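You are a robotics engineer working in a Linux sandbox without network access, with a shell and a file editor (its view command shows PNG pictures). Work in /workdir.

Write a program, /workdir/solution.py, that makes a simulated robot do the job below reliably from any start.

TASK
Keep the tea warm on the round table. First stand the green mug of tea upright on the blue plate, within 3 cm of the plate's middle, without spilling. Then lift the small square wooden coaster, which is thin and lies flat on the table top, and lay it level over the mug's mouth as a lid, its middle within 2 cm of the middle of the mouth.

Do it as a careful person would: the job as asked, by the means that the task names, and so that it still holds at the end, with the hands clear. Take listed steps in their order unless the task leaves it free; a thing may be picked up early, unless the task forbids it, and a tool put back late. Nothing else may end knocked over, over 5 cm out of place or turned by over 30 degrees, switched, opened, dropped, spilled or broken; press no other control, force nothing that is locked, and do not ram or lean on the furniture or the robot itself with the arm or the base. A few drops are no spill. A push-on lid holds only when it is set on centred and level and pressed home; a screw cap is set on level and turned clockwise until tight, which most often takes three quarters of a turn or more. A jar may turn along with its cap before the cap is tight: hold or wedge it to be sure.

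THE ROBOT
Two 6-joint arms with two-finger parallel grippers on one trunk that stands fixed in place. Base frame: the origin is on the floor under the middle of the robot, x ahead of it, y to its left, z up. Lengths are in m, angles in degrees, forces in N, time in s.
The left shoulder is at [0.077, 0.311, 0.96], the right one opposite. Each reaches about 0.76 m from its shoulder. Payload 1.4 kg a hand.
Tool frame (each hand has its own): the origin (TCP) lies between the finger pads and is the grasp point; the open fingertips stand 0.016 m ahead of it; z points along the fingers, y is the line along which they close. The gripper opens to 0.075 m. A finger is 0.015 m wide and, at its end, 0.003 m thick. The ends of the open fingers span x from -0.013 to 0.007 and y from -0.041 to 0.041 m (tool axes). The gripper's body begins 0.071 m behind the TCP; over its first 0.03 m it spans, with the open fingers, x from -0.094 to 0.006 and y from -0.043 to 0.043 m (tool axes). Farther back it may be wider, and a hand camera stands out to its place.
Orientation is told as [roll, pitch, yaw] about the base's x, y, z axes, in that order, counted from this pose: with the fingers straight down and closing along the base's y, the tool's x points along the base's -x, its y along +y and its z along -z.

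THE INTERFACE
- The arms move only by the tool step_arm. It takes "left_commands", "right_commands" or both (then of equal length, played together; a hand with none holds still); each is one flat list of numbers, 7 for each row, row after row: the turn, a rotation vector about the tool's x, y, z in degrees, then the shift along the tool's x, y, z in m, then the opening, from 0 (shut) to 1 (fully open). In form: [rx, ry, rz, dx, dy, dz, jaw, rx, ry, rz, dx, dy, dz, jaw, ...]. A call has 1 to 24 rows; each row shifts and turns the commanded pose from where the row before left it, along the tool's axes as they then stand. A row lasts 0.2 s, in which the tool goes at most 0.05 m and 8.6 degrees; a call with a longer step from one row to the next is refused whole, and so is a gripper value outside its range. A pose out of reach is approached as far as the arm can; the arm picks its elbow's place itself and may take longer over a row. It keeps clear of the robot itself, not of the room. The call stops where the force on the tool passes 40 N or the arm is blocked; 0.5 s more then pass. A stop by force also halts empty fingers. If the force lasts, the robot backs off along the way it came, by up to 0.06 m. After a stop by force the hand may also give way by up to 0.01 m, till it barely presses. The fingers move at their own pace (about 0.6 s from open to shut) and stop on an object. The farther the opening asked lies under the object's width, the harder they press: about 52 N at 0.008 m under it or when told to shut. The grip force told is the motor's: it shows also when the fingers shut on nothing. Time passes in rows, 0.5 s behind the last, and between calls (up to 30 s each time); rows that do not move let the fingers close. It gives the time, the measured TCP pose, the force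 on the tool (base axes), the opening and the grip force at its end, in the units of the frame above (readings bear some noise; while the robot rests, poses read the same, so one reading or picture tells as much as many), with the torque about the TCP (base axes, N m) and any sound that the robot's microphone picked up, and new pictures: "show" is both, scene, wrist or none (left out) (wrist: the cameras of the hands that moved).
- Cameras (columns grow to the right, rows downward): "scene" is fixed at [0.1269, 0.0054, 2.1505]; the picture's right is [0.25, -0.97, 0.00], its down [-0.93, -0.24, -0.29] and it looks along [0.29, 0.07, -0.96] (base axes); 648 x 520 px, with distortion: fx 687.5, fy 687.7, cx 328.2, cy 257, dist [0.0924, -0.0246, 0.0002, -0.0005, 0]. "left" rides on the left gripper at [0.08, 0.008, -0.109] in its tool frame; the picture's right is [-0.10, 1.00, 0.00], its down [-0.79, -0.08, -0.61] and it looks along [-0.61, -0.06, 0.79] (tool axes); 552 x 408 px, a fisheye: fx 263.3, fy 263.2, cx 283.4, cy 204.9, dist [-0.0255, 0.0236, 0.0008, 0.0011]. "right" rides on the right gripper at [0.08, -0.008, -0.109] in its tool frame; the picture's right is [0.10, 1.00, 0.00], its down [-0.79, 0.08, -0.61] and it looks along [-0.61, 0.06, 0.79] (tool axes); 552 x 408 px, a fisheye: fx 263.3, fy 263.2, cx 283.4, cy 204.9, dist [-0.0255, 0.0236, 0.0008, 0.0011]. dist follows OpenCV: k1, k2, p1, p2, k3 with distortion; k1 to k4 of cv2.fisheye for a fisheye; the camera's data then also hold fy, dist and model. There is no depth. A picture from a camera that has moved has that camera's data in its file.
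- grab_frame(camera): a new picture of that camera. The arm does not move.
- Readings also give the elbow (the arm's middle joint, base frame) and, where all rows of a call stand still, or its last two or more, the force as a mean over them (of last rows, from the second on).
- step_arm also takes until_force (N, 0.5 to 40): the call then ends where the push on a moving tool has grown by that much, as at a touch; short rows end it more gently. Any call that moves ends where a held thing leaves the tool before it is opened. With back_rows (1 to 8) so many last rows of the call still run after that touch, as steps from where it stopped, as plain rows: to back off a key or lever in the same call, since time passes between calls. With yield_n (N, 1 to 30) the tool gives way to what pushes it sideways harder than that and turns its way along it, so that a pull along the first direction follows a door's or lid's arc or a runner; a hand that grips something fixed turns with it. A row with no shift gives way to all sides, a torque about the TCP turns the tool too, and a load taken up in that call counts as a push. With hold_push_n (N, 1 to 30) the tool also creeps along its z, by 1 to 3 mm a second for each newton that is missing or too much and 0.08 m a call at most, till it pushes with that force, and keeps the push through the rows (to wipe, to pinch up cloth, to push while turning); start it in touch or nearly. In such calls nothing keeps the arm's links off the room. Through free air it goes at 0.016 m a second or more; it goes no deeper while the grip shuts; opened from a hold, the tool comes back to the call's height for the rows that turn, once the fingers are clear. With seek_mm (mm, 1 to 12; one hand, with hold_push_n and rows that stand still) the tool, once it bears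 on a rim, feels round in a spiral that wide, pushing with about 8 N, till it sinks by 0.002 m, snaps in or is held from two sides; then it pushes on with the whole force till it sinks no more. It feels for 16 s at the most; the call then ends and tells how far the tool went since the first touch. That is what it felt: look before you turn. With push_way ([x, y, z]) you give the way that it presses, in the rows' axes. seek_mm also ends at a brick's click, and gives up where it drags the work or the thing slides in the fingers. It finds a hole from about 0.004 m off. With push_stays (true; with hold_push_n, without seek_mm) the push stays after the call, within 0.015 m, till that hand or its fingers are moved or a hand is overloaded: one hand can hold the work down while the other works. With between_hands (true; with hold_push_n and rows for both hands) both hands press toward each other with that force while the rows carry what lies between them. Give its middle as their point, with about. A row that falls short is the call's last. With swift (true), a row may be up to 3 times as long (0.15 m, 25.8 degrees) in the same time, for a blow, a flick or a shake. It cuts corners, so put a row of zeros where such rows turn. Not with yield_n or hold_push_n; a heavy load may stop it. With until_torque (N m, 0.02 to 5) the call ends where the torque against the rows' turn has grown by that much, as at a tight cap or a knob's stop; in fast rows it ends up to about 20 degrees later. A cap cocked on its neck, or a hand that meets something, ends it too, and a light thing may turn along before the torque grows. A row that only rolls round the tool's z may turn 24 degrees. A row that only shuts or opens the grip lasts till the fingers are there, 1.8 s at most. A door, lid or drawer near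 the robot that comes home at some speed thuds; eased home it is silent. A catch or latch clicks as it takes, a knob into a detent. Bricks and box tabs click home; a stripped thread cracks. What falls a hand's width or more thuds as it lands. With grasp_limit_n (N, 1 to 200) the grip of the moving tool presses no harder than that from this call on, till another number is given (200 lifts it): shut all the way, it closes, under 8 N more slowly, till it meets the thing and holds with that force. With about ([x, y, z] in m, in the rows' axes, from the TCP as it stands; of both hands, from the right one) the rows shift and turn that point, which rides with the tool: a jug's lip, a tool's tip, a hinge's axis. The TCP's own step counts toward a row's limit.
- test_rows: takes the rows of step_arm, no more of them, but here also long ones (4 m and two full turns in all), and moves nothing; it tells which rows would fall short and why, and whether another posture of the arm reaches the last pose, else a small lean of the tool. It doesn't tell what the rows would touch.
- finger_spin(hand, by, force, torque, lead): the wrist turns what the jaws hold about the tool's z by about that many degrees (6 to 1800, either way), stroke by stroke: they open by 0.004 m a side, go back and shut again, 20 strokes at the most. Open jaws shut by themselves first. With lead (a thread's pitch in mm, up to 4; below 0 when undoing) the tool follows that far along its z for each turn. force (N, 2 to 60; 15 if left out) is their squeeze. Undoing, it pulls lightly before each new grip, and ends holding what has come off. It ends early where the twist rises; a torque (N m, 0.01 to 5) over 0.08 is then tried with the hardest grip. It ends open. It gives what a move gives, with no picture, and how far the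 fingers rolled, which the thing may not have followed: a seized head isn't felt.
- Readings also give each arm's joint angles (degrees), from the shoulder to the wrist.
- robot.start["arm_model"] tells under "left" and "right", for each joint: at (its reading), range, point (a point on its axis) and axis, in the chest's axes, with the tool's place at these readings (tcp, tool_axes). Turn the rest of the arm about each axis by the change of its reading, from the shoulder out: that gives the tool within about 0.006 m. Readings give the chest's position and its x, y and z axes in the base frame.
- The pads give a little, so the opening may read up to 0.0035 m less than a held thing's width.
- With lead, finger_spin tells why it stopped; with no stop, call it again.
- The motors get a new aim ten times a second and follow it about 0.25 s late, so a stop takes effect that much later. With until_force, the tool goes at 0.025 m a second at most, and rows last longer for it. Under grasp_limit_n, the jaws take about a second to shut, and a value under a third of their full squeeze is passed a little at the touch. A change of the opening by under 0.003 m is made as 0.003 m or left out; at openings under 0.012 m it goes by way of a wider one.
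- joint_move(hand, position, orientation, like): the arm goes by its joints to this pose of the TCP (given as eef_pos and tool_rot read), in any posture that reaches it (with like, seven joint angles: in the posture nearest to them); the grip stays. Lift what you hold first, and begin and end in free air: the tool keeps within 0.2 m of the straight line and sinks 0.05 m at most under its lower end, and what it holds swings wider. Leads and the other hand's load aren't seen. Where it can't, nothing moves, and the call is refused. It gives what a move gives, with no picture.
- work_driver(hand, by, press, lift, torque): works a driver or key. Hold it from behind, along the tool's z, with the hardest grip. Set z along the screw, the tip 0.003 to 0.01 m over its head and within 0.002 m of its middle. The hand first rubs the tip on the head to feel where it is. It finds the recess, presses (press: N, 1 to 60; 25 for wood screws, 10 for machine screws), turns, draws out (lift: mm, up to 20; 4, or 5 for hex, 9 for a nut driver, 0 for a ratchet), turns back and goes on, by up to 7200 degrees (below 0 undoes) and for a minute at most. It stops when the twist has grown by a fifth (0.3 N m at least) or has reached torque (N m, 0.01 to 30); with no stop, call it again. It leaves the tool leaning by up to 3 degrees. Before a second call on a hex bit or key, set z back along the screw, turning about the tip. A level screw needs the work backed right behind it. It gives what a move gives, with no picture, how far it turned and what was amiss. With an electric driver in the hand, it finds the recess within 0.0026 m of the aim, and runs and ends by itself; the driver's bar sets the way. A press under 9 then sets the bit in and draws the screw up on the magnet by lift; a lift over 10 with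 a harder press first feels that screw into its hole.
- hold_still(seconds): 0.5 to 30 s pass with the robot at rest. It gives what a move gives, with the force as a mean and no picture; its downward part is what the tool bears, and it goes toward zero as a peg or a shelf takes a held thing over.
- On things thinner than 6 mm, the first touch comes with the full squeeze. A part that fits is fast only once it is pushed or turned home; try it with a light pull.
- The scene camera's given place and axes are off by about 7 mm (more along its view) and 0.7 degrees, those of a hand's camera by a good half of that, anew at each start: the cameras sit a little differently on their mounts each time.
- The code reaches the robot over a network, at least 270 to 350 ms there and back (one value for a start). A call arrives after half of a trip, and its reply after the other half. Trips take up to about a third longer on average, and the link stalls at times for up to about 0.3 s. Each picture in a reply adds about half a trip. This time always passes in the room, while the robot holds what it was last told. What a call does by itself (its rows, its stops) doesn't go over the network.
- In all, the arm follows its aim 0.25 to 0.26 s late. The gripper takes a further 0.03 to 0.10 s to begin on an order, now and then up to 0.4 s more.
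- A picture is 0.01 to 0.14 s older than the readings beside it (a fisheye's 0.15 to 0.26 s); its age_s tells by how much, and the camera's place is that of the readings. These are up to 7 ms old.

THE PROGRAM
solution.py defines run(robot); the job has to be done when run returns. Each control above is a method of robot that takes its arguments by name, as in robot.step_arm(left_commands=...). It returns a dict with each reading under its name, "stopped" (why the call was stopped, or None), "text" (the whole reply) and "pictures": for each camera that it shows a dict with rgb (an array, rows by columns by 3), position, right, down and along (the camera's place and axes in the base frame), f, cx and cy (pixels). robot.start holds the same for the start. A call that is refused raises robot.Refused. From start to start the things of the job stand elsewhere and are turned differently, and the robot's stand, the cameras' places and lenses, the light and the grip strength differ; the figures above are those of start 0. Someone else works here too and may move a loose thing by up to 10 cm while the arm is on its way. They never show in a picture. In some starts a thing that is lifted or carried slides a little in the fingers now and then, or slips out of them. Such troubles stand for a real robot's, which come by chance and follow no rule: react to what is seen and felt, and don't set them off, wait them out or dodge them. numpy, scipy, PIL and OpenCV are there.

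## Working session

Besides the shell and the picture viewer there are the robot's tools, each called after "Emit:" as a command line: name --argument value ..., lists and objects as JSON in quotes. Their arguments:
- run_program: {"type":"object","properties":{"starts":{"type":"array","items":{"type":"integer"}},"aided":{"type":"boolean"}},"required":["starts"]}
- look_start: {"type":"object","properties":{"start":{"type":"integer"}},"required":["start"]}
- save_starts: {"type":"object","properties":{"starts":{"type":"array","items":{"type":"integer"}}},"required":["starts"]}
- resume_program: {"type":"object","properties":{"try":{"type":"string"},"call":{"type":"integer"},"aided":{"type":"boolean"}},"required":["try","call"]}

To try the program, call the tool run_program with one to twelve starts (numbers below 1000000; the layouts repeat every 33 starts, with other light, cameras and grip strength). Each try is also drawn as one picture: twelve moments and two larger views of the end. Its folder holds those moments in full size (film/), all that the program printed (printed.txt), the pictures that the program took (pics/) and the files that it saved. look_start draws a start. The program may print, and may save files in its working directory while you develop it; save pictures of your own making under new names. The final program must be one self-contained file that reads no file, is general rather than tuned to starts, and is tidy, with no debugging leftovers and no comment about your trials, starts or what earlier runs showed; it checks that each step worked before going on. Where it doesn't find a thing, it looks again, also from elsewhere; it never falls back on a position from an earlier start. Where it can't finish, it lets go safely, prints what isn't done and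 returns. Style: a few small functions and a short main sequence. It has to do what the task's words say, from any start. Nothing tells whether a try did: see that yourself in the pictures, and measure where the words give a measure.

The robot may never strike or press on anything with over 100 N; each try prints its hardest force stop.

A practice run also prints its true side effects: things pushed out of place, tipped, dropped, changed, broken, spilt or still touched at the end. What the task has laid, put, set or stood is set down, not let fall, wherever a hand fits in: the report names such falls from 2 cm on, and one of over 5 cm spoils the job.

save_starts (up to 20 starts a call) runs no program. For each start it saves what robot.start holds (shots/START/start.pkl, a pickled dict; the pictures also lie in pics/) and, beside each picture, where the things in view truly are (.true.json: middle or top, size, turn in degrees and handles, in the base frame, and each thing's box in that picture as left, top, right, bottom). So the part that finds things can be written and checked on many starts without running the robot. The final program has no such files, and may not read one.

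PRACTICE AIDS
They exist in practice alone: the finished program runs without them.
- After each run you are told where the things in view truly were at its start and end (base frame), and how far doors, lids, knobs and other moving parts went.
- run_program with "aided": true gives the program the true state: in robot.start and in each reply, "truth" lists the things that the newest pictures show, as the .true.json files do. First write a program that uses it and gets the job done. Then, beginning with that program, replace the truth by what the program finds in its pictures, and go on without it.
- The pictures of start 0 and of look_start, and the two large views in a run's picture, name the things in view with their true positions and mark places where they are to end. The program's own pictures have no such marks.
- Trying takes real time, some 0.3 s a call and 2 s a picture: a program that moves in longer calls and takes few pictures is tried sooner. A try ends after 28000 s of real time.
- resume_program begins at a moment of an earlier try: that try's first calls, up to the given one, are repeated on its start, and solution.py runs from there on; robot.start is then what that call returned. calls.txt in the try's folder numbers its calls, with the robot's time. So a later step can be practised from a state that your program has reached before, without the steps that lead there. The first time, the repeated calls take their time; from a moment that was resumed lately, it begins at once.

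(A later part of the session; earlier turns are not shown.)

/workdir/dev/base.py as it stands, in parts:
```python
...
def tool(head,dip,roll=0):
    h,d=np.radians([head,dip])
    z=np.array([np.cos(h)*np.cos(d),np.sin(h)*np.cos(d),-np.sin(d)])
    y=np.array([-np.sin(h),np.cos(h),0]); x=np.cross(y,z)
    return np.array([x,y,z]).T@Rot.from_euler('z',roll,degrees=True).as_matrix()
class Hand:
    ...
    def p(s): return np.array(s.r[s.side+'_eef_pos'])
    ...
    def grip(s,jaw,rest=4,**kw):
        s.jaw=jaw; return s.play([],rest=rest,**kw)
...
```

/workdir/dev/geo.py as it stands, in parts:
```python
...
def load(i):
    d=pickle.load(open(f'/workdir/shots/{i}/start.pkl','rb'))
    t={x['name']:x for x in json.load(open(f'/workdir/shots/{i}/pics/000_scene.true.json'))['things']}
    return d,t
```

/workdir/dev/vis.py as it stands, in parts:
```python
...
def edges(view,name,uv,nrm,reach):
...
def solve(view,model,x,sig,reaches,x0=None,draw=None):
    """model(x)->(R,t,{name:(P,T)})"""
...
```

View /workdir/dev/a.png

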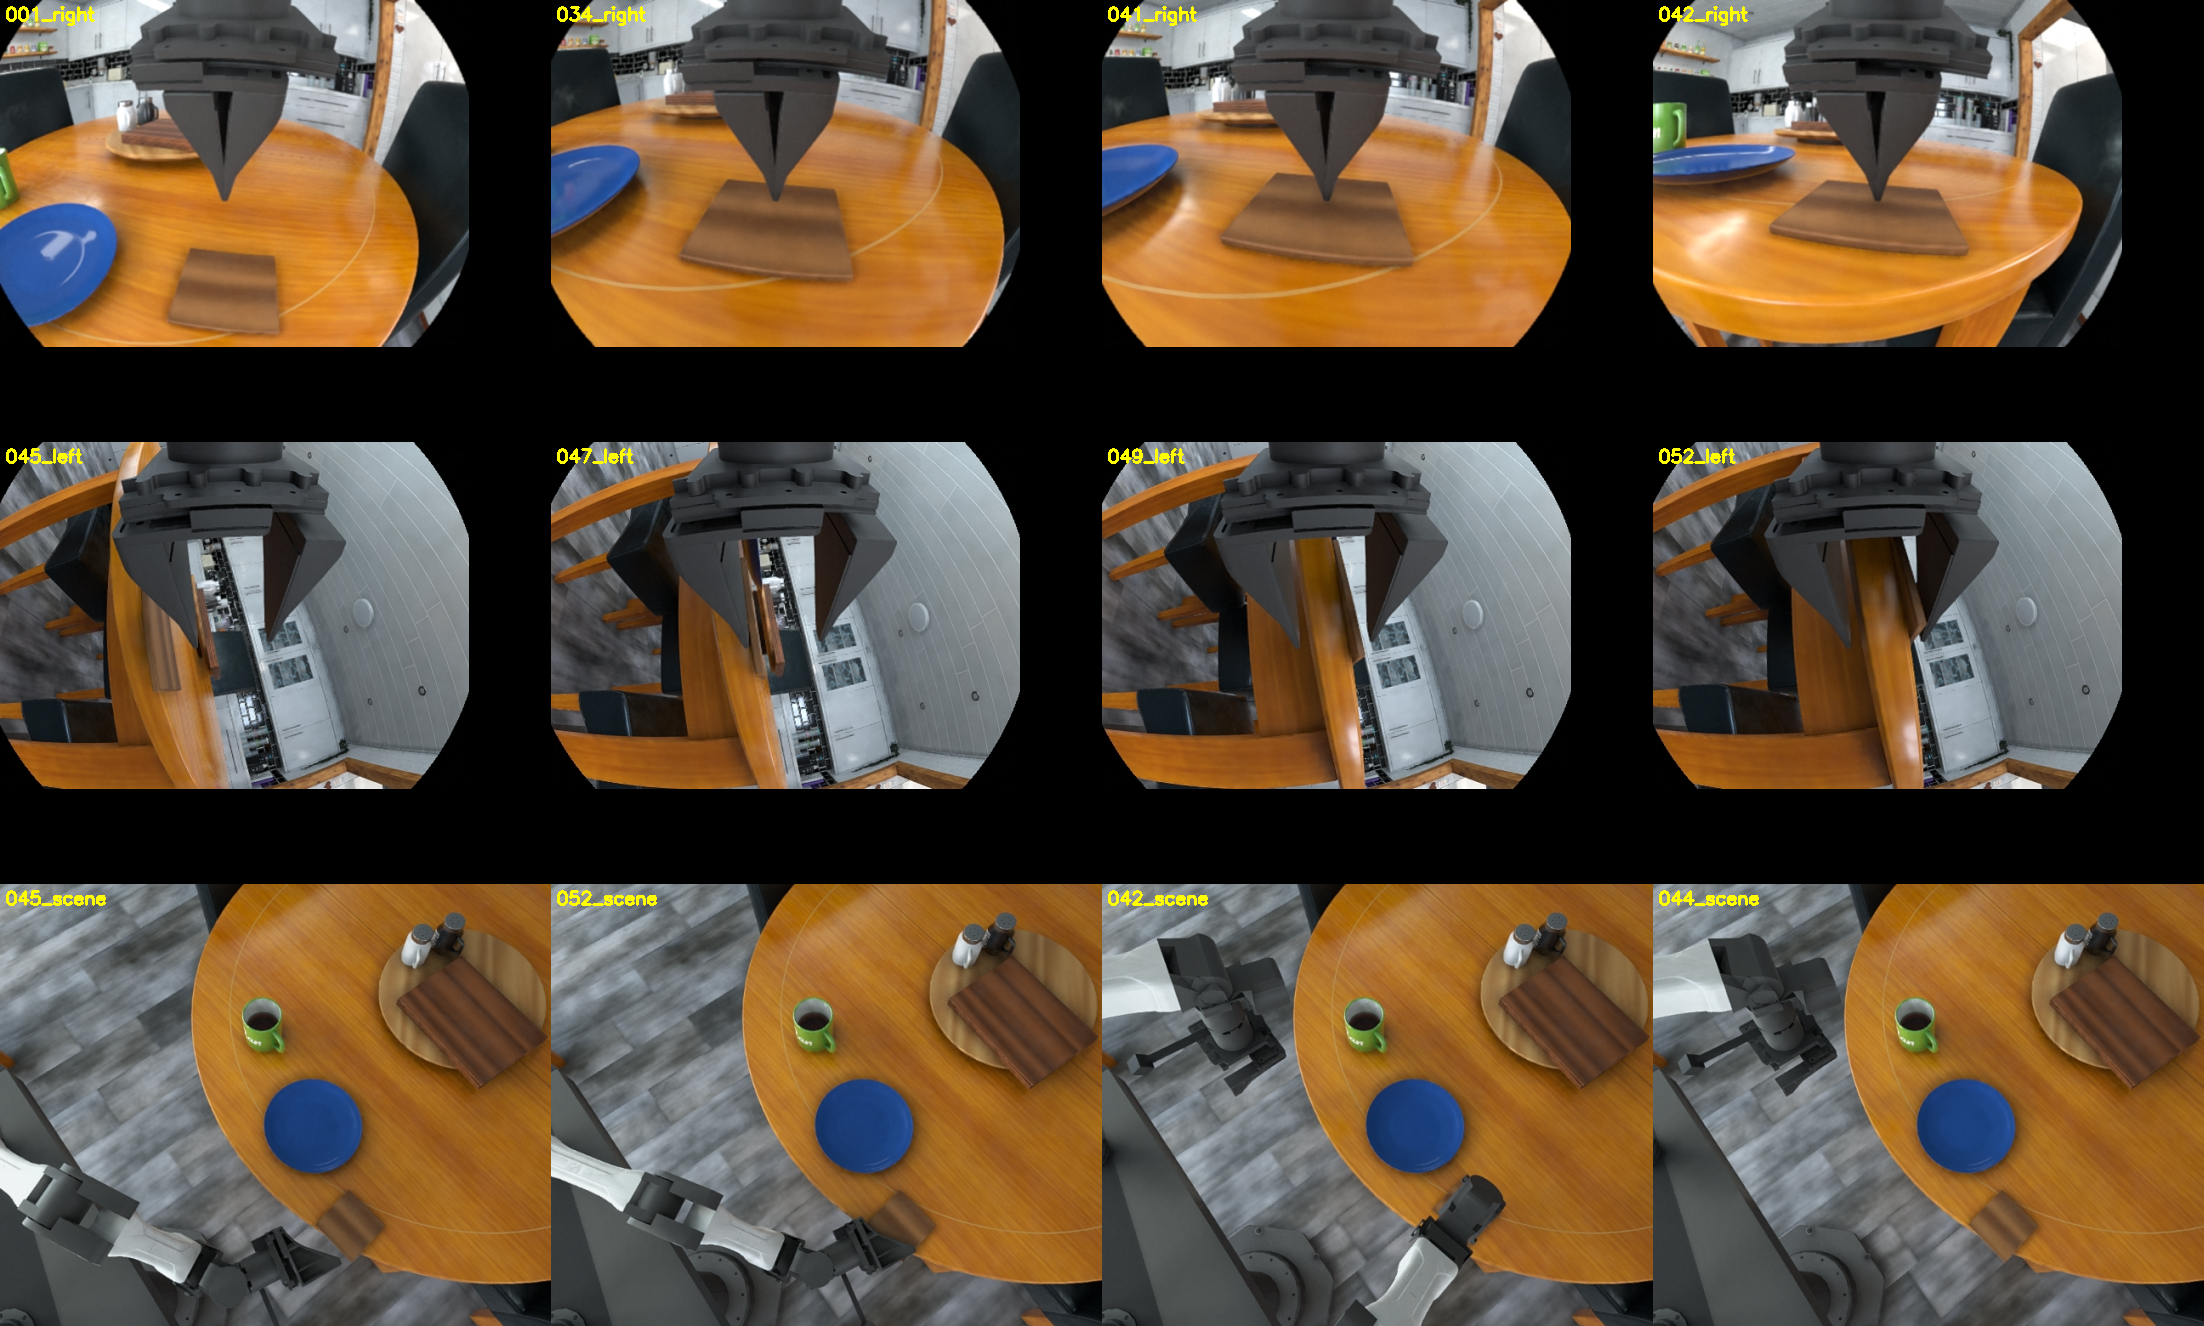

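```bash
cd /workdir && mkdir -p old && cp src/*.py old/ && cat > src/a_head.py <<'E'
"""Stand the mug of tea on the plate, then lay the coaster on it as a lid.

Both things are wider than the gripper opens. The mug is pinched by its wall, above the tea.
The coaster is slid part way over the table's edge and pinched by its faces.
The arms' readings are only rough, so every approach is steered by fitting the outlines of the
things to the pictures. Units are m, rad and N; a thing's origin is the middle of its underside.
"""
import cv2
import numpy as np
from scipy.spatial.transform import Rotation

X, Y, Z = np.eye(3)
DEG = np.pi / 180

TABLE_TOP, TABLE_RADIUS, TABLE_SLAB, INLAY_RADIUS = 0.78, 0.589, 0.03, 0.502
TRAY_RADIUS, TRAY_HEIGHT = 0.21, 0.16
PLATE_RADIUS, PLATE_RIM, PLATE_FLOOR = 0.0997, 0.0195, 0.006
MUG_RADIUS, MUG_FOOT, MOUTH_RADIUS, MUG_HEIGHT, MUG_WEIGHT = 0.04, 0.038, 0.036, 0.092, 3.6
HANDLE_REACH, HANDLE_TOP = 0.064, 0.077
COASTER_HALF, COASTER_THICK = 0.0475, 0.0055


class Setback(Exception):
    """A step did not work out; the hands withdraw and the job goes on from a new look."""


# ---------------------------------------------------------------- geometry

class Pose:
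    """A position p and a rotation matrix R, or a whole array of them."""

    def __init__(self, p, R=np.eye(3)):
        shape = np.broadcast_shapes(np.shape(p)[:-1], np.shape(R)[:-2])
        self.p, self.R = np.broadcast_to(p, (*shape, 3)), np.broadcast_to(R, (*shape, 3, 3))

    def __getitem__(self, index):
        return Pose(self.p[index], self.R[index])

    def __add__(self, shift):
        return Pose(self.p + shift, self.R)

    def __matmul__(self, inner):
        return Pose(self.place(inner.p), self.R @ inner.R)

    def place(self, points):
        return self.p + np.einsum('...ij,...j->...i', self.R, points)

    def inverse(self):
        return Pose(-np.einsum('...ji,...j->...i', self.R, self.p), np.swapaxes(self.R, -1, -2))


def vector(*parts):
    return np.stack(np.broadcast_arrays(*parts), -1)


def turn(axis, angle=1.0):
    rotvec = np.multiply.outer(angle, axis)
    return Rotation.from_rotvec(rotvec.reshape(-1, 3)).as_matrix().reshape(*rotvec.shape, 3)


def rotvec(R):
    return Rotation.from_matrix(np.array(R)).as_rotvec()


def attitude(heading, dip, roll=0.0):
    """Tool axes for fingers that point this way; with no roll the camera hangs under them."""
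    return turn(Z, heading) @ turn(Y, dip + np.pi / 2) @ turn(Z, roll)


def level(angle):
    return vector(np.cos(angle), np.sin(angle), 0)


def bearing(offset):
    return np.arctan2(offset[..., 1], offset[..., 0])


def span(offset):
    return np.hypot(offset[..., 0], offset[..., 1])


def circle(radius, count):
    return radius * level(np.arange(count) * 2 * np.pi / count)


def ramp(value, zero, one):
    return np.clip((value - zero) / (one - zero), 0, 1)


def peak(scores):
    return np.unravel_index(np.argmax(scores), np.shape(scores))


E
cat > src/b_vision.py <<'E'
# ---------------------------------------------------------------- seeing

class View:
    """A picture with its lens, its camera's pose, and how well each pixel's colour suits each thing."""

    def __init__(self, picture):
        self.lens = picture
        u, _, v = np.linalg.svd(np.array([picture['right'], picture['down'], picture['along']], float).T)
        self.pose = Pose(np.array(picture['position'], float), u @ v)
        self.rgb = cv2.GaussianBlur(np.float32(picture['rgb']), (0, 0), 0.6)
        self.clear = cv2.erode(np.float32(self.rgb.sum(-1) > 12), np.ones((3, 3)), borderValue=0)
        r, g, b = self.rgb.transpose(2, 0, 1) / (self.rgb.sum(-1) + 30)
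        yellow = self.rgb[..., 1] - self.rgb[..., 2]
        yellow = yellow / max(np.percentile(yellow, 93), 20)
        self.colour = {
            'table': ramp(r - b, 0.04, 0.16),
            'plate': ramp(b - np.maximum(r, g), 0.04, 0.14),
            'mug': ramp(g - np.maximum(r, b), -0.02, 0.05) * ramp(g - b, 0.03, 0.09),
            'coaster': ramp(r - g, 0.02, 0.06) * ramp(g - b, 0, 0.04) * ramp(yellow + 3 * (g - b), 1.45, 0.85),
            'fingers': ramp(r - b, 0.16, 0.06) * ramp(self.rgb.max(-1), 150, 110)}

    def pixels(self, points):
        lens, d = self.lens, self.lens['dist']
        x, y, z = np.moveaxis((points - self.pose.p) @ self.pose.R, -1, 0)
        if lens['model'] == 'fisheye':
            r = np.hypot(x, y) + 1e-12
            angle = np.arctan2(r, z)
            scale = angle * np.polyval([*d[3::-1], 1], angle ** 2) / r
            x, y = x * scale, y * scale
        else:
            x, y = x / z, y / z
            r2 = np.minimum(x * x + y * y, 1.5)
            scale = np.polyval([d[4], d[1], d[0], 1], r2)
            x, y = (x * scale + 2 * d[2] * x * y + d[3] * (r2 + 2 * x * x),
                    y * scale + 2 * d[3] * x * y + d[2] * (r2 + 2 * y * y))
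        return vector(lens['f'] * x + lens['cx'], lens['fy'] * y + lens['cy'])

    def cover(self, corners):
        """The part of the picture that a convex body covers, with a border."""
        between = np.linspace(corners, corners[:, None], 5)
        hull = cv2.convexHull(np.int32(self.pixels(between.reshape(-1, 3))))
        return cv2.polylines(cv2.fillConvexPoly(np.zeros_like(self.clear), hull, 1), [hull], True, 1, 5)


def sample(image, pixels):
    return cv2.remap(image, np.float32(pixels), None, cv2.INTER_LINEAR)


def hoop(radius, height, count):
    """Points round a circle and the steps from one to the next, anticlockwise."""
    points = circle(radius, count)
    return points + Z * height, np.cross(Z, points) * 2 * np.pi / count


def silhouette(foot, head, eye, cuts=1):
    """Outline of the convex body between two level polygons, as seen from eye."""
    side = np.roll(foot, -1, 0) - foot
    facing = np.einsum('ij,ij->i', np.cross(side, head - foot), eye - foot) > 0
    points, steps = [], []
    for corners, face_seen in ((head, eye[2] > head[0, 2]), (foot, eye[2] < foot[0, 2])):
        step = (np.roll(corners, -1, 0) - corners) / cuts
        sense = np.where(facing != (corners is head), 1, -1)[:, None]
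        for k in range(cuts):
            points.append((corners + step * (k + 0.5))[facing != face_seen])
            steps.append((step * sense)[facing != face_seen])
    for i in np.flatnonzero(facing != np.roll(facing, 1)):
        count = int(np.linalg.norm(head[i] - foot[i]) / 0.005) + 1
        step = (head[i] - foot[i]) / count
        points.append(foot[i] + step * (np.arange(count)[:, None] + 0.5))
        steps.append(np.tile(-step if facing[i] else step, (count, 1)))
    return np.vstack(points), np.vstack(steps)


def body(name):
    """The polygons at the foot and at the head of a thing."""
    if name == 'table':
        return circle(TABLE_RADIUS, 480) - Z * TABLE_SLAB, circle(TABLE_RADIUS, 480) - Z * 0.001
    if name == 'mug':
        return circle(MUG_FOOT, 64) + Z * 0.002, circle(MUG_RADIUS, 64) + Z * (MUG_HEIGHT - 0.001)
    square = COASTER_HALF * np.array([[1, 1, 0], [-1, 1, 0], [-1, -1, 0], [1, -1, 0]])
    return square, square + Z * COASTER_THICK


def outlines(name, eye):
    """The lines of a thing that show from eye, in its own frame: (kind, points, steps)."""
    if name == 'table':
        return [('edge', *silhouette(*body(name), eye))] + [('stripe', *hoop(INLAY_RADIUS, 0, 480))] * int(eye[2] > 0.02)
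    if name == 'plate':
        return [('edge', *hoop(PLATE_RADIUS, PLATE_RIM, 100))] * int(eye[2] > PLATE_RIM + 0.015)
    if name == 'mug':
        mouth, steps = hoop(MOUTH_RADIUS, MUG_HEIGHT, 48)
        return ([('edge', mouth, -steps)] * int(eye[2] > MUG_HEIGHT + 0.02)
                + [('edge', *silhouette(*body(name), eye))] * int(eye[2] < 0.5))
    if name == 'coaster':
        return [('edge', *silhouette(*body(name), eye, 20))]
    return [('edge', *finger_outline(sign)) for sign in (1, -1)]


def nearest_edges(view, name, kind, pixels, normals, reach):
    """For each outline point: how far along its normal the picture has that line, and how surely."""
    offsets = np.arange(-reach - 3, reach + 3.1, 0.5)
    track = pixels[:, None] + normals[:, None] * offsets[:, None]
    rgb, own, clear = (sample(image, track) for image in (view.rgb, view.colour[name], view.clear))

    def at(values, k):
        return values[:, 6 + k:len(offsets) - 6 + k]

    if kind == 'stripe':
        pale = rgb[..., 1] + rgb[..., 2]
        score = 1.5 * (at(pale, 0) - np.maximum(at(pale, -6), at(pale, 6))) * at(own, -6) * at(own, 6)
    else:
        score = np.linalg.norm(at(rgb, -2) - at(rgb, 2), axis=-1) * (at(own, -4) - at(own, 4))
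    seen = at(clear, -5) * at(clear, 5) > 0.9
    score = np.maximum(score, 0) * seen
    offsets = offsets[6:-6]
    best = np.argmax(score * np.exp(-0.5 * (offsets / reach) ** 2), axis=1)
    inner = np.clip(best, 1, len(offsets) - 2)
    a, b, c = (score[np.arange(len(best)), inner + k] for k in (-1, 0, 1))
    found = offsets[inner] + 0.25 * np.clip((c - a) / np.maximum(2 * b - a - c, 1e-6), -2, 2)
    return found, ramp(b, 6, 20) * (best == inner), seen[:, len(offsets) // 2]


def match(view, name, pose, reach):
    """Outline points of a thing, their pull on the picture (px per m), misses (px), weights and shares."""
    rows = [np.zeros((0, 9))]
    for kind, points, steps in outlines(name, pose.inverse().place(view.pose.p)):
        points, steps = pose.place(points), steps @ pose.R.T
        pixels = view.pixels(points)
        along = (view.pixels(points + steps * 0.01) - pixels) * 100
        length = np.linalg.norm(along, axis=1) + 1e-9
        normals = along[:, ::-1] * [-1, 1] / length[:, None]
        pull = ((view.pixels(points + 1e-5 * np.eye(3)[:, None]) - pixels) * normals).sum(-1).T / 1e-5
        miss, sure, seen = nearest_edges(view, name, kind, pixels, normals, reach)
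        share = np.minimum(length / 4, 1) * (np.linalg.norm(points - view.pose.p, axis=1) > 0.04)
        rows.append(np.column_stack([points, pull, miss, sure * share, seen * share]))
    rows = np.vstack(rows)
    return rows[:, :3], rows[:, 3:6], rows[:, 6], rows[:, 7], rows[:, 8]


def nudged(pose, change, pivot):
    return Pose(pivot + change[:3], turn(change[3:])) @ (pose + -pivot)


def doubt(across=0.0, up=0.0, tilt=0.0, twist=0.0):
    """How far a pose may be off, in m and degrees."""
    return np.array([across, across, up, tilt * DEG, tilt * DEG, twist * DEG])


def fit(view, poses, doubts, reaches, pivot=None):
    """Move things and camera (which turns about pivot) until the outlines lie on the picture's edges.

    doubts names the things to be used, and 'camera' if it may move; reaches are in pixels, one a round.
    Returns the new poses and, for each thing, how many outline points agree and what share that is.
    """
    names = [name for name in doubts if name != 'camera']
    poses, given = {name: poses[name] for name in names}, view.pose
    spread = np.concatenate([doubts.get(name, doubt()) for name in ['camera'] + names])
    pivot = view.pose.p if pivot is None else pivot
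    moved = np.zeros(len(spread))
    for reach in reaches:
        matches = [match(view, name, poses[name], reach) for name in names]
        blocks = []
        for i, (name, (points, pull, *_)) in enumerate(zip(names, matches), 1):
            block = np.zeros((len(points), len(spread)))
            block[:, :6] = -np.hstack([pull, np.cross(points - pivot, pull)])
            block[:, 6 * i:6 * i + 6] = np.hstack([pull, np.cross(points - poses[name].p, pull)])
            blocks.append(block * spread)
        slope = np.vstack(blocks)
        miss, weight = (np.concatenate([m[k] for m in matches]) for k in (2, 3))
        step, blur = np.zeros(len(spread)), max(reach / 4, 1)
        for scale in np.geomspace(reach, blur, 6):
            trust = weight / (1 + ((miss - slope @ step) / scale) ** 2) ** 2 / (2 * blur) ** 2
            step = np.linalg.solve((slope.T * trust) @ slope + np.eye(len(spread)), slope.T @ (trust * miss) - moved)
        moved += step
        change = (step * spread).reshape(-1, 6)
        view.pose, pivot = nudged(view.pose, change[0], pivot), pivot + change[0, :3]
        poses = {name: nudged(poses[name], c, poses[name].p) for name, c in zip(names, change[1:])}
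    poses['camera'], view.pose = view.pose, given
    agree = [m[3][abs(m[2] - block @ step) < 1.5].sum() for m, block in zip(matches, blocks)]
    return poses, {name: (a, a / max(m[4].sum(), 1)) for name, a, m in zip(names, agree, matches)}


def search(view, name, height, allowed):
    """The pose, standing at this height, where the picture looks most like the thing."""
    cell = 0.0025
    places = vector(*np.mgrid[0.15:1.4:cell, -0.75:0.75:cell], height)
    size, lift, band = {'table': (TABLE_RADIUS, 0, 0.02),
                        'plate': (PLATE_RADIUS, PLATE_RIM, 0.015),
                        'mug': (MOUTH_RADIUS, MUG_HEIGHT, -0.006),
                        'coaster': (COASTER_HALF, COASTER_THICK, 0.012)}[name]
    image = sample(view.colour[name] - 0.5, view.pixels(places + Z * lift))
    half = int((size + 0.04) / cell)
    grid = vector(*np.mgrid[-half:half + 1, -half:half + 1], 0) * cell
    spins, scores = turn(Z, np.arange(0, 90, 6 if name == 'coaster' else 90) * DEG), []
    for spin in spins:
        outside = ((abs(grid @ spin).max(-1) if name == 'coaster' else span(grid)) - size) / band
        inner, outer = (outside > -1) & (outside <= 0), (outside > 0) & (outside < 1)
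        scores.append(cv2.filter2D(image, -1, inner / inner.sum() - outer / outer.sum(), borderType=cv2.BORDER_CONSTANT))
    spin, *place = peak(np.where(allowed(places), scores, -1))
    return Pose(places[tuple(place)], spins[spin])


def with_handle(view, mug):
    """The mug's pose with its x axis toward the handle; a handle in front of the wall doesn't show."""
    ring = circle(HANDLE_REACH, 72)
    pixels = view.pixels(mug.p + ring + Z * (HANDLE_TOP - 0.004))[None]
    unseen = sample(view.cover(mug.place(np.vstack(body('mug')))), pixels)[0]
    green = sample(view.colour['mug'], pixels)[0] * (1 - unseen) + 0.15 * unseen
    score = sum(np.roll(green, k) * np.exp(-abs(k) / 3) for k in range(-9, 10))
    return Pose(mug.p, turn(Z, bearing(ring[score.argmax()])))


E
cat > src/c_hand.py <<'E'
# ---------------------------------------------------------------- the arms

LINKS = (((0, 0, 0), Z), ((0.02, 0, 0), Y), ((0, 0, 0.264), Y), ((0.245, 0, 0.06), Y), ((0, 0, 0.074), -X), ((0, 0, 0), Z))
WRIST_TO_TCP = np.array([0.044, 0, 0.1663])
LOW, HIGH = np.array([[-140, -88, -88, 2, -88, -118], [140, 118, 85, 178, 88, 118]]) * DEG
STIFFNESS = np.array([80, 80, 80, 10, 10, 10])
FULL_OPENING, GRIP_OPENING = 0.075, 0.04
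FINGER_END, FINGER_WIDTH = np.array([0.007, 0, 0.017]), 0.017


def finger(sign, opening):
    """Corners of a finger in tool axes: four at its tip, then four at its root."""
    return np.array([[x, sign * (opening / 2 + y), z]
                     for z, back, thick in ((0.017, -0.01, 0.003), (-0.062, -0.078, 0.028))
                     for x in (0.007, back) for y in (0, thick)])


def hull(opening):
    """Balls that stand for the hand: middles in tool axes, radii, and the gap that each should keep."""
    fingers = np.array([finger(sign, opening) for sign in (1, -1)])
    rows = [[*corner, 0, 0.007 + 0.013 * part]
            for part in (0, 0.25, 0.6, 1) for corner in (fingers[:, 1:4:2] * (1 - part) + fingers[:, 5::2] * part).reshape(-1, 3)]
    rows += [[x, y, -0.086, 0.015, 0.02] for x in (-0.08, -0.008) for y in (-0.03, 0.03)]
    rows += [[-0.044, 0, z, 0.04, 0.02] for z in (-0.12, -0.17)] + [[0.08, 0, -0.115, 0.025, 0.02]]
    rows = np.array(rows)
    return rows[:, :3], rows[:, 3], rows[:, 4]


class Hand:
    """One arm. Its goals are true poses; error is how these differ from what the motors read."""

    def __init__(self, robot, side):
        self.robot, self.side, self.reply = robot, side, robot.start
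        self.outward = 1 if side == 'left' else -1
        self.base = np.array(robot.start['chest position']) + [0.06, 0.3 * self.outward, 0]
        self.mount = self.reading.inverse() @ View(robot.start['pictures'][side]).pose
        self.error = Pose(np.zeros(3))
        self.aim, self.trim = self.joints(self.reading)[0], np.zeros(6)
        self.goal, self.opening, self.load = self.reading, FULL_OPENING, 0.0
        self.held = self.grip = self.taken_from = self.way_out = None

    @property
    def reading(self):
        turned = Rotation.from_euler('xyz', self.reply[self.side + '_tool_rot'], degrees=True).as_matrix()
        return Pose(np.array(self.reply[self.side + '_eef_pos']), turned @ np.diag([-1, 1, -1]))

    @property
    def pose(self):
        reading = self.reading
        return Pose(reading.p + self.error.p, self.error.R @ reading.R)

    @property
    def gap(self):
        return self.reply[self.side + '_opening']

    def forward(self, q):
        pose = Pose(self.base)
        for (offset, axis), angle in zip(LINKS, np.moveaxis(q, -1, 0)):
            pose = pose @ Pose(offset, turn(axis, angle))
        return pose @ Pose(WRIST_TO_TCP)

    def joints(self, pose):
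        """The joint angles for a pose as it is read, and how much farther the arm could stretch."""
        wrist = pose.place(-WRIST_TO_TCP) - self.base
        azimuth = bearing(wrist)
        axes = turn(Z, -azimuth) @ pose.R
        dip, yaw = np.arctan2(-axes[..., 2, 2], axes[..., 0, 2]), np.arcsin(np.clip(axes[..., 1, 2], -1, 1))
        roll = np.arctan2(axes[..., 1, 0], axes[..., 1, 1])
        out, up = span(wrist) - 0.02 - 0.074 * np.cos(dip), wrist[..., 2] + 0.074 * np.sin(dip)
        upper, fore, kink = 0.264, np.hypot(0.245, 0.06), np.arctan2(0.06, 0.245)
        chord, slope = np.hypot(out, up), np.arctan2(up, out)
        first, second = (np.arccos(np.clip((a * a + chord ** 2 - b * b) / (2 * a * chord), -1, 1))
                         for a, b in ((upper, fore), (fore, upper)))
        shoulder, forearm = np.pi / 2 - slope - first, second - slope + kink
        return vector(azimuth, shoulder, forearm - shoulder, np.pi / 2 + dip - forearm, yaw, roll), upper + fore - chord

    def ease(self, poses):
        """How far these poses are from the arm's limits: 1 is ample, 0 is at a limit."""
        q, slack = self.joints(poses + -self.error.p * [1, 1, 0])
        return np.minimum(np.minimum(q - LOW, HIGH - q).min(-1) / (10 * DEG), slack / 0.025)

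    def wanted(self, goal):
        return self.joints(Pose(goal.p - self.error.p, self.error.R.T @ goal.R))[0]

    def bracing(self, q):
        """What the soft joints have to be aimed beyond q to bear the load, or to press if it is below 0."""
        point = self.grip.p if self.held else FINGER_END
        heights = self.forward(q + 1e-4 * np.vstack([np.zeros(6), np.eye(6)])).place(point)[:, 2]
        return self.load * (heights[1:] - heights[0]) / 1e-4 / STIFFNESS

    def play(self, aims=(), pace=0.03, rest=0, show='none'):
        """Go through these joint angles, at most pace far in a row, then stand still for some rows."""
        rows = []
        for aim in np.clip(np.reshape(aims, (-1, 6)), LOW, HIGH):
            count = 1
            while True:
                path = self.forward(np.linspace(self.aim, aim, count + 1))
                steps = path[:-1].inverse() @ path[1:]
                turns = rotvec(steps.R) / DEG
                excess = max(np.linalg.norm(steps.p, axis=1).max() / pace, np.linalg.norm(turns, axis=1).max() / (200 * pace))
                if excess <= 1:
                    break
                count = int(count * excess) + 1
            rows += np.hstack([turns, steps.p]).tolist()
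            self.aim = aim
        rows = [row + [self.opening / FULL_OPENING] for row in rows + [[0.0] * 6] * rest]
        for first in range(0, len(rows), 24):
            self.reply = self.robot.step_arm(**{self.side + '_commands': sum(rows[first:first + 24], [])}, show=show)
            if self.reply['stopped']:
                self.aim, self.goal, self.trim = self.joints(self.reading)[0], self.pose, np.zeros(6)
            if self.held and self.gap < 0.002:
                lost, self.held, self.load = self.held, None, 0.0
                raise Setback(f'the {lost} has left the fingers')
            if self.reply['stopped']:
                raise Setback(self.reply['stopped'])

    def move(self, goal, pace=0.03, free=True):
        """Go straight to a pose. In free air, what the joints fall short by is made up in the next move."""
        step = self.goal.inverse() @ goal
        parts = np.linspace(0, 1, int(np.linalg.norm(step.p) / 0.03) + 2)[1:]
        wanted = self.wanted(self.goal @ Pose(np.outer(parts, step.p), turn(rotvec(step.R), parts)))
        self.goal = goal
        self.play([q + self.trim + self.bracing(q) for q in wanted], pace)
        if free:
            self.trim = np.clip(self.trim + wanted[-1] - self.joints(self.reading)[0], -3 * DEG, 3 * DEG)

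    def swing(self, stops, pace=0.04):
        """Go through poses that lie far apart, joint by joint."""
        self.goal, self.trim = stops[-1], np.zeros(6)
        self.play([q + self.bracing(q) for q in map(self.wanted, stops)], pace)

    def bear(self, load):
        """Take up or give off a load where the hand is."""
        self.load = load
        self.move(self.goal, 0.01, free=False)

    def relax(self):
        """Take the strain out of the joints, so that the hand doesn't spring away when it comes free."""
        self.load, self.trim, self.goal = 0.0, np.zeros(6), self.pose
        self.play([self.joints(self.reading)[0]], 0.01)

    def open(self, opening):
        self.opening = opening
        self.play(rest=4)

    def view(self):
        """A picture from the hand at rest, placed where the hand is thought to be, the gripper left out."""
        self.play(rest=2, show='wrist')
        view = View(self.reply['pictures'][self.side])
        view.pose = self.pose @ self.mount
        housing = np.array([[x, y, z] for x in (-0.094, 0.008) for y in (-0.046, 0.046) for z in (-0.13, -0.062)])
        for corners in (housing, finger(1, self.gap), finger(-1, self.gap)):
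            view.clear *= 1 - view.cover(self.pose.place(corners))
        return view

    def seen_at(self, camera):
        true, reading = camera @ self.mount.inverse(), self.reading
        self.error = Pose(true.p - reading.p, true.R @ reading.R.T)


E
cat > dev/t9.py <<'E'
import sys,time,pickle; sys.path.insert(0,'dev')
from geo import load
import base
exec(''.join(open('src/'+f).read() for f in ('a_head.py','b_vision.py','c_hand.py')))
np.set_printoptions(precision=4,suppress=True,linewidth=200)
class R: pass
r=R(); r.start,T=load(2)
for side in ('left','right'):
    h=Hand(r,side); print(h.mount.p,h.aim/DEG, r.start[side+'_joint angles'])
    q=np.random.uniform(LOW*0.5+0.3*(HIGH+LOW)/2,HIGH*0.5+0.3*(HIGH+LOW)/2,(5,6))
    print(abs(h.joints(h.forward(q))[0]-q).max(-1))
print(np.array([load(i)[0]['chest position'] for i in range(33)]).ptp(0) if hasattr(np.ndarray,'ptp') and 0 else np.ptp([load(i)[0]['chest position'] for i in range(33)],axis=0))
print(abs(attitude(0.3,0.5,1.0)-base.tool(0.3/DEG,0.5/DEG,1/DEG)).max())
E
python3 dev/t9.py
```

```text
[ 0.0796  0.0081 -0.1089] [-15.2023  11.9935  -0.256  167.5781  -0.2275 -15.3016] [15.2, 11.9, 0.0, 89.9, 77.5, 89.8, 15.3]
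[0. 0. 0. 0. 0.]
[ 0.0801 -0.0087 -0.1088] [ 42.867   14.3017  -3.0423 168.4522  -0.1298  42.6664] [42.9, 14.3, 0.0, 86.9, 78.5, 90.1, 42.7]
[0. 0. 0. 0. 0.]
[0.0004 0.0004 0.0003]
1.1102230246251565e-16
```

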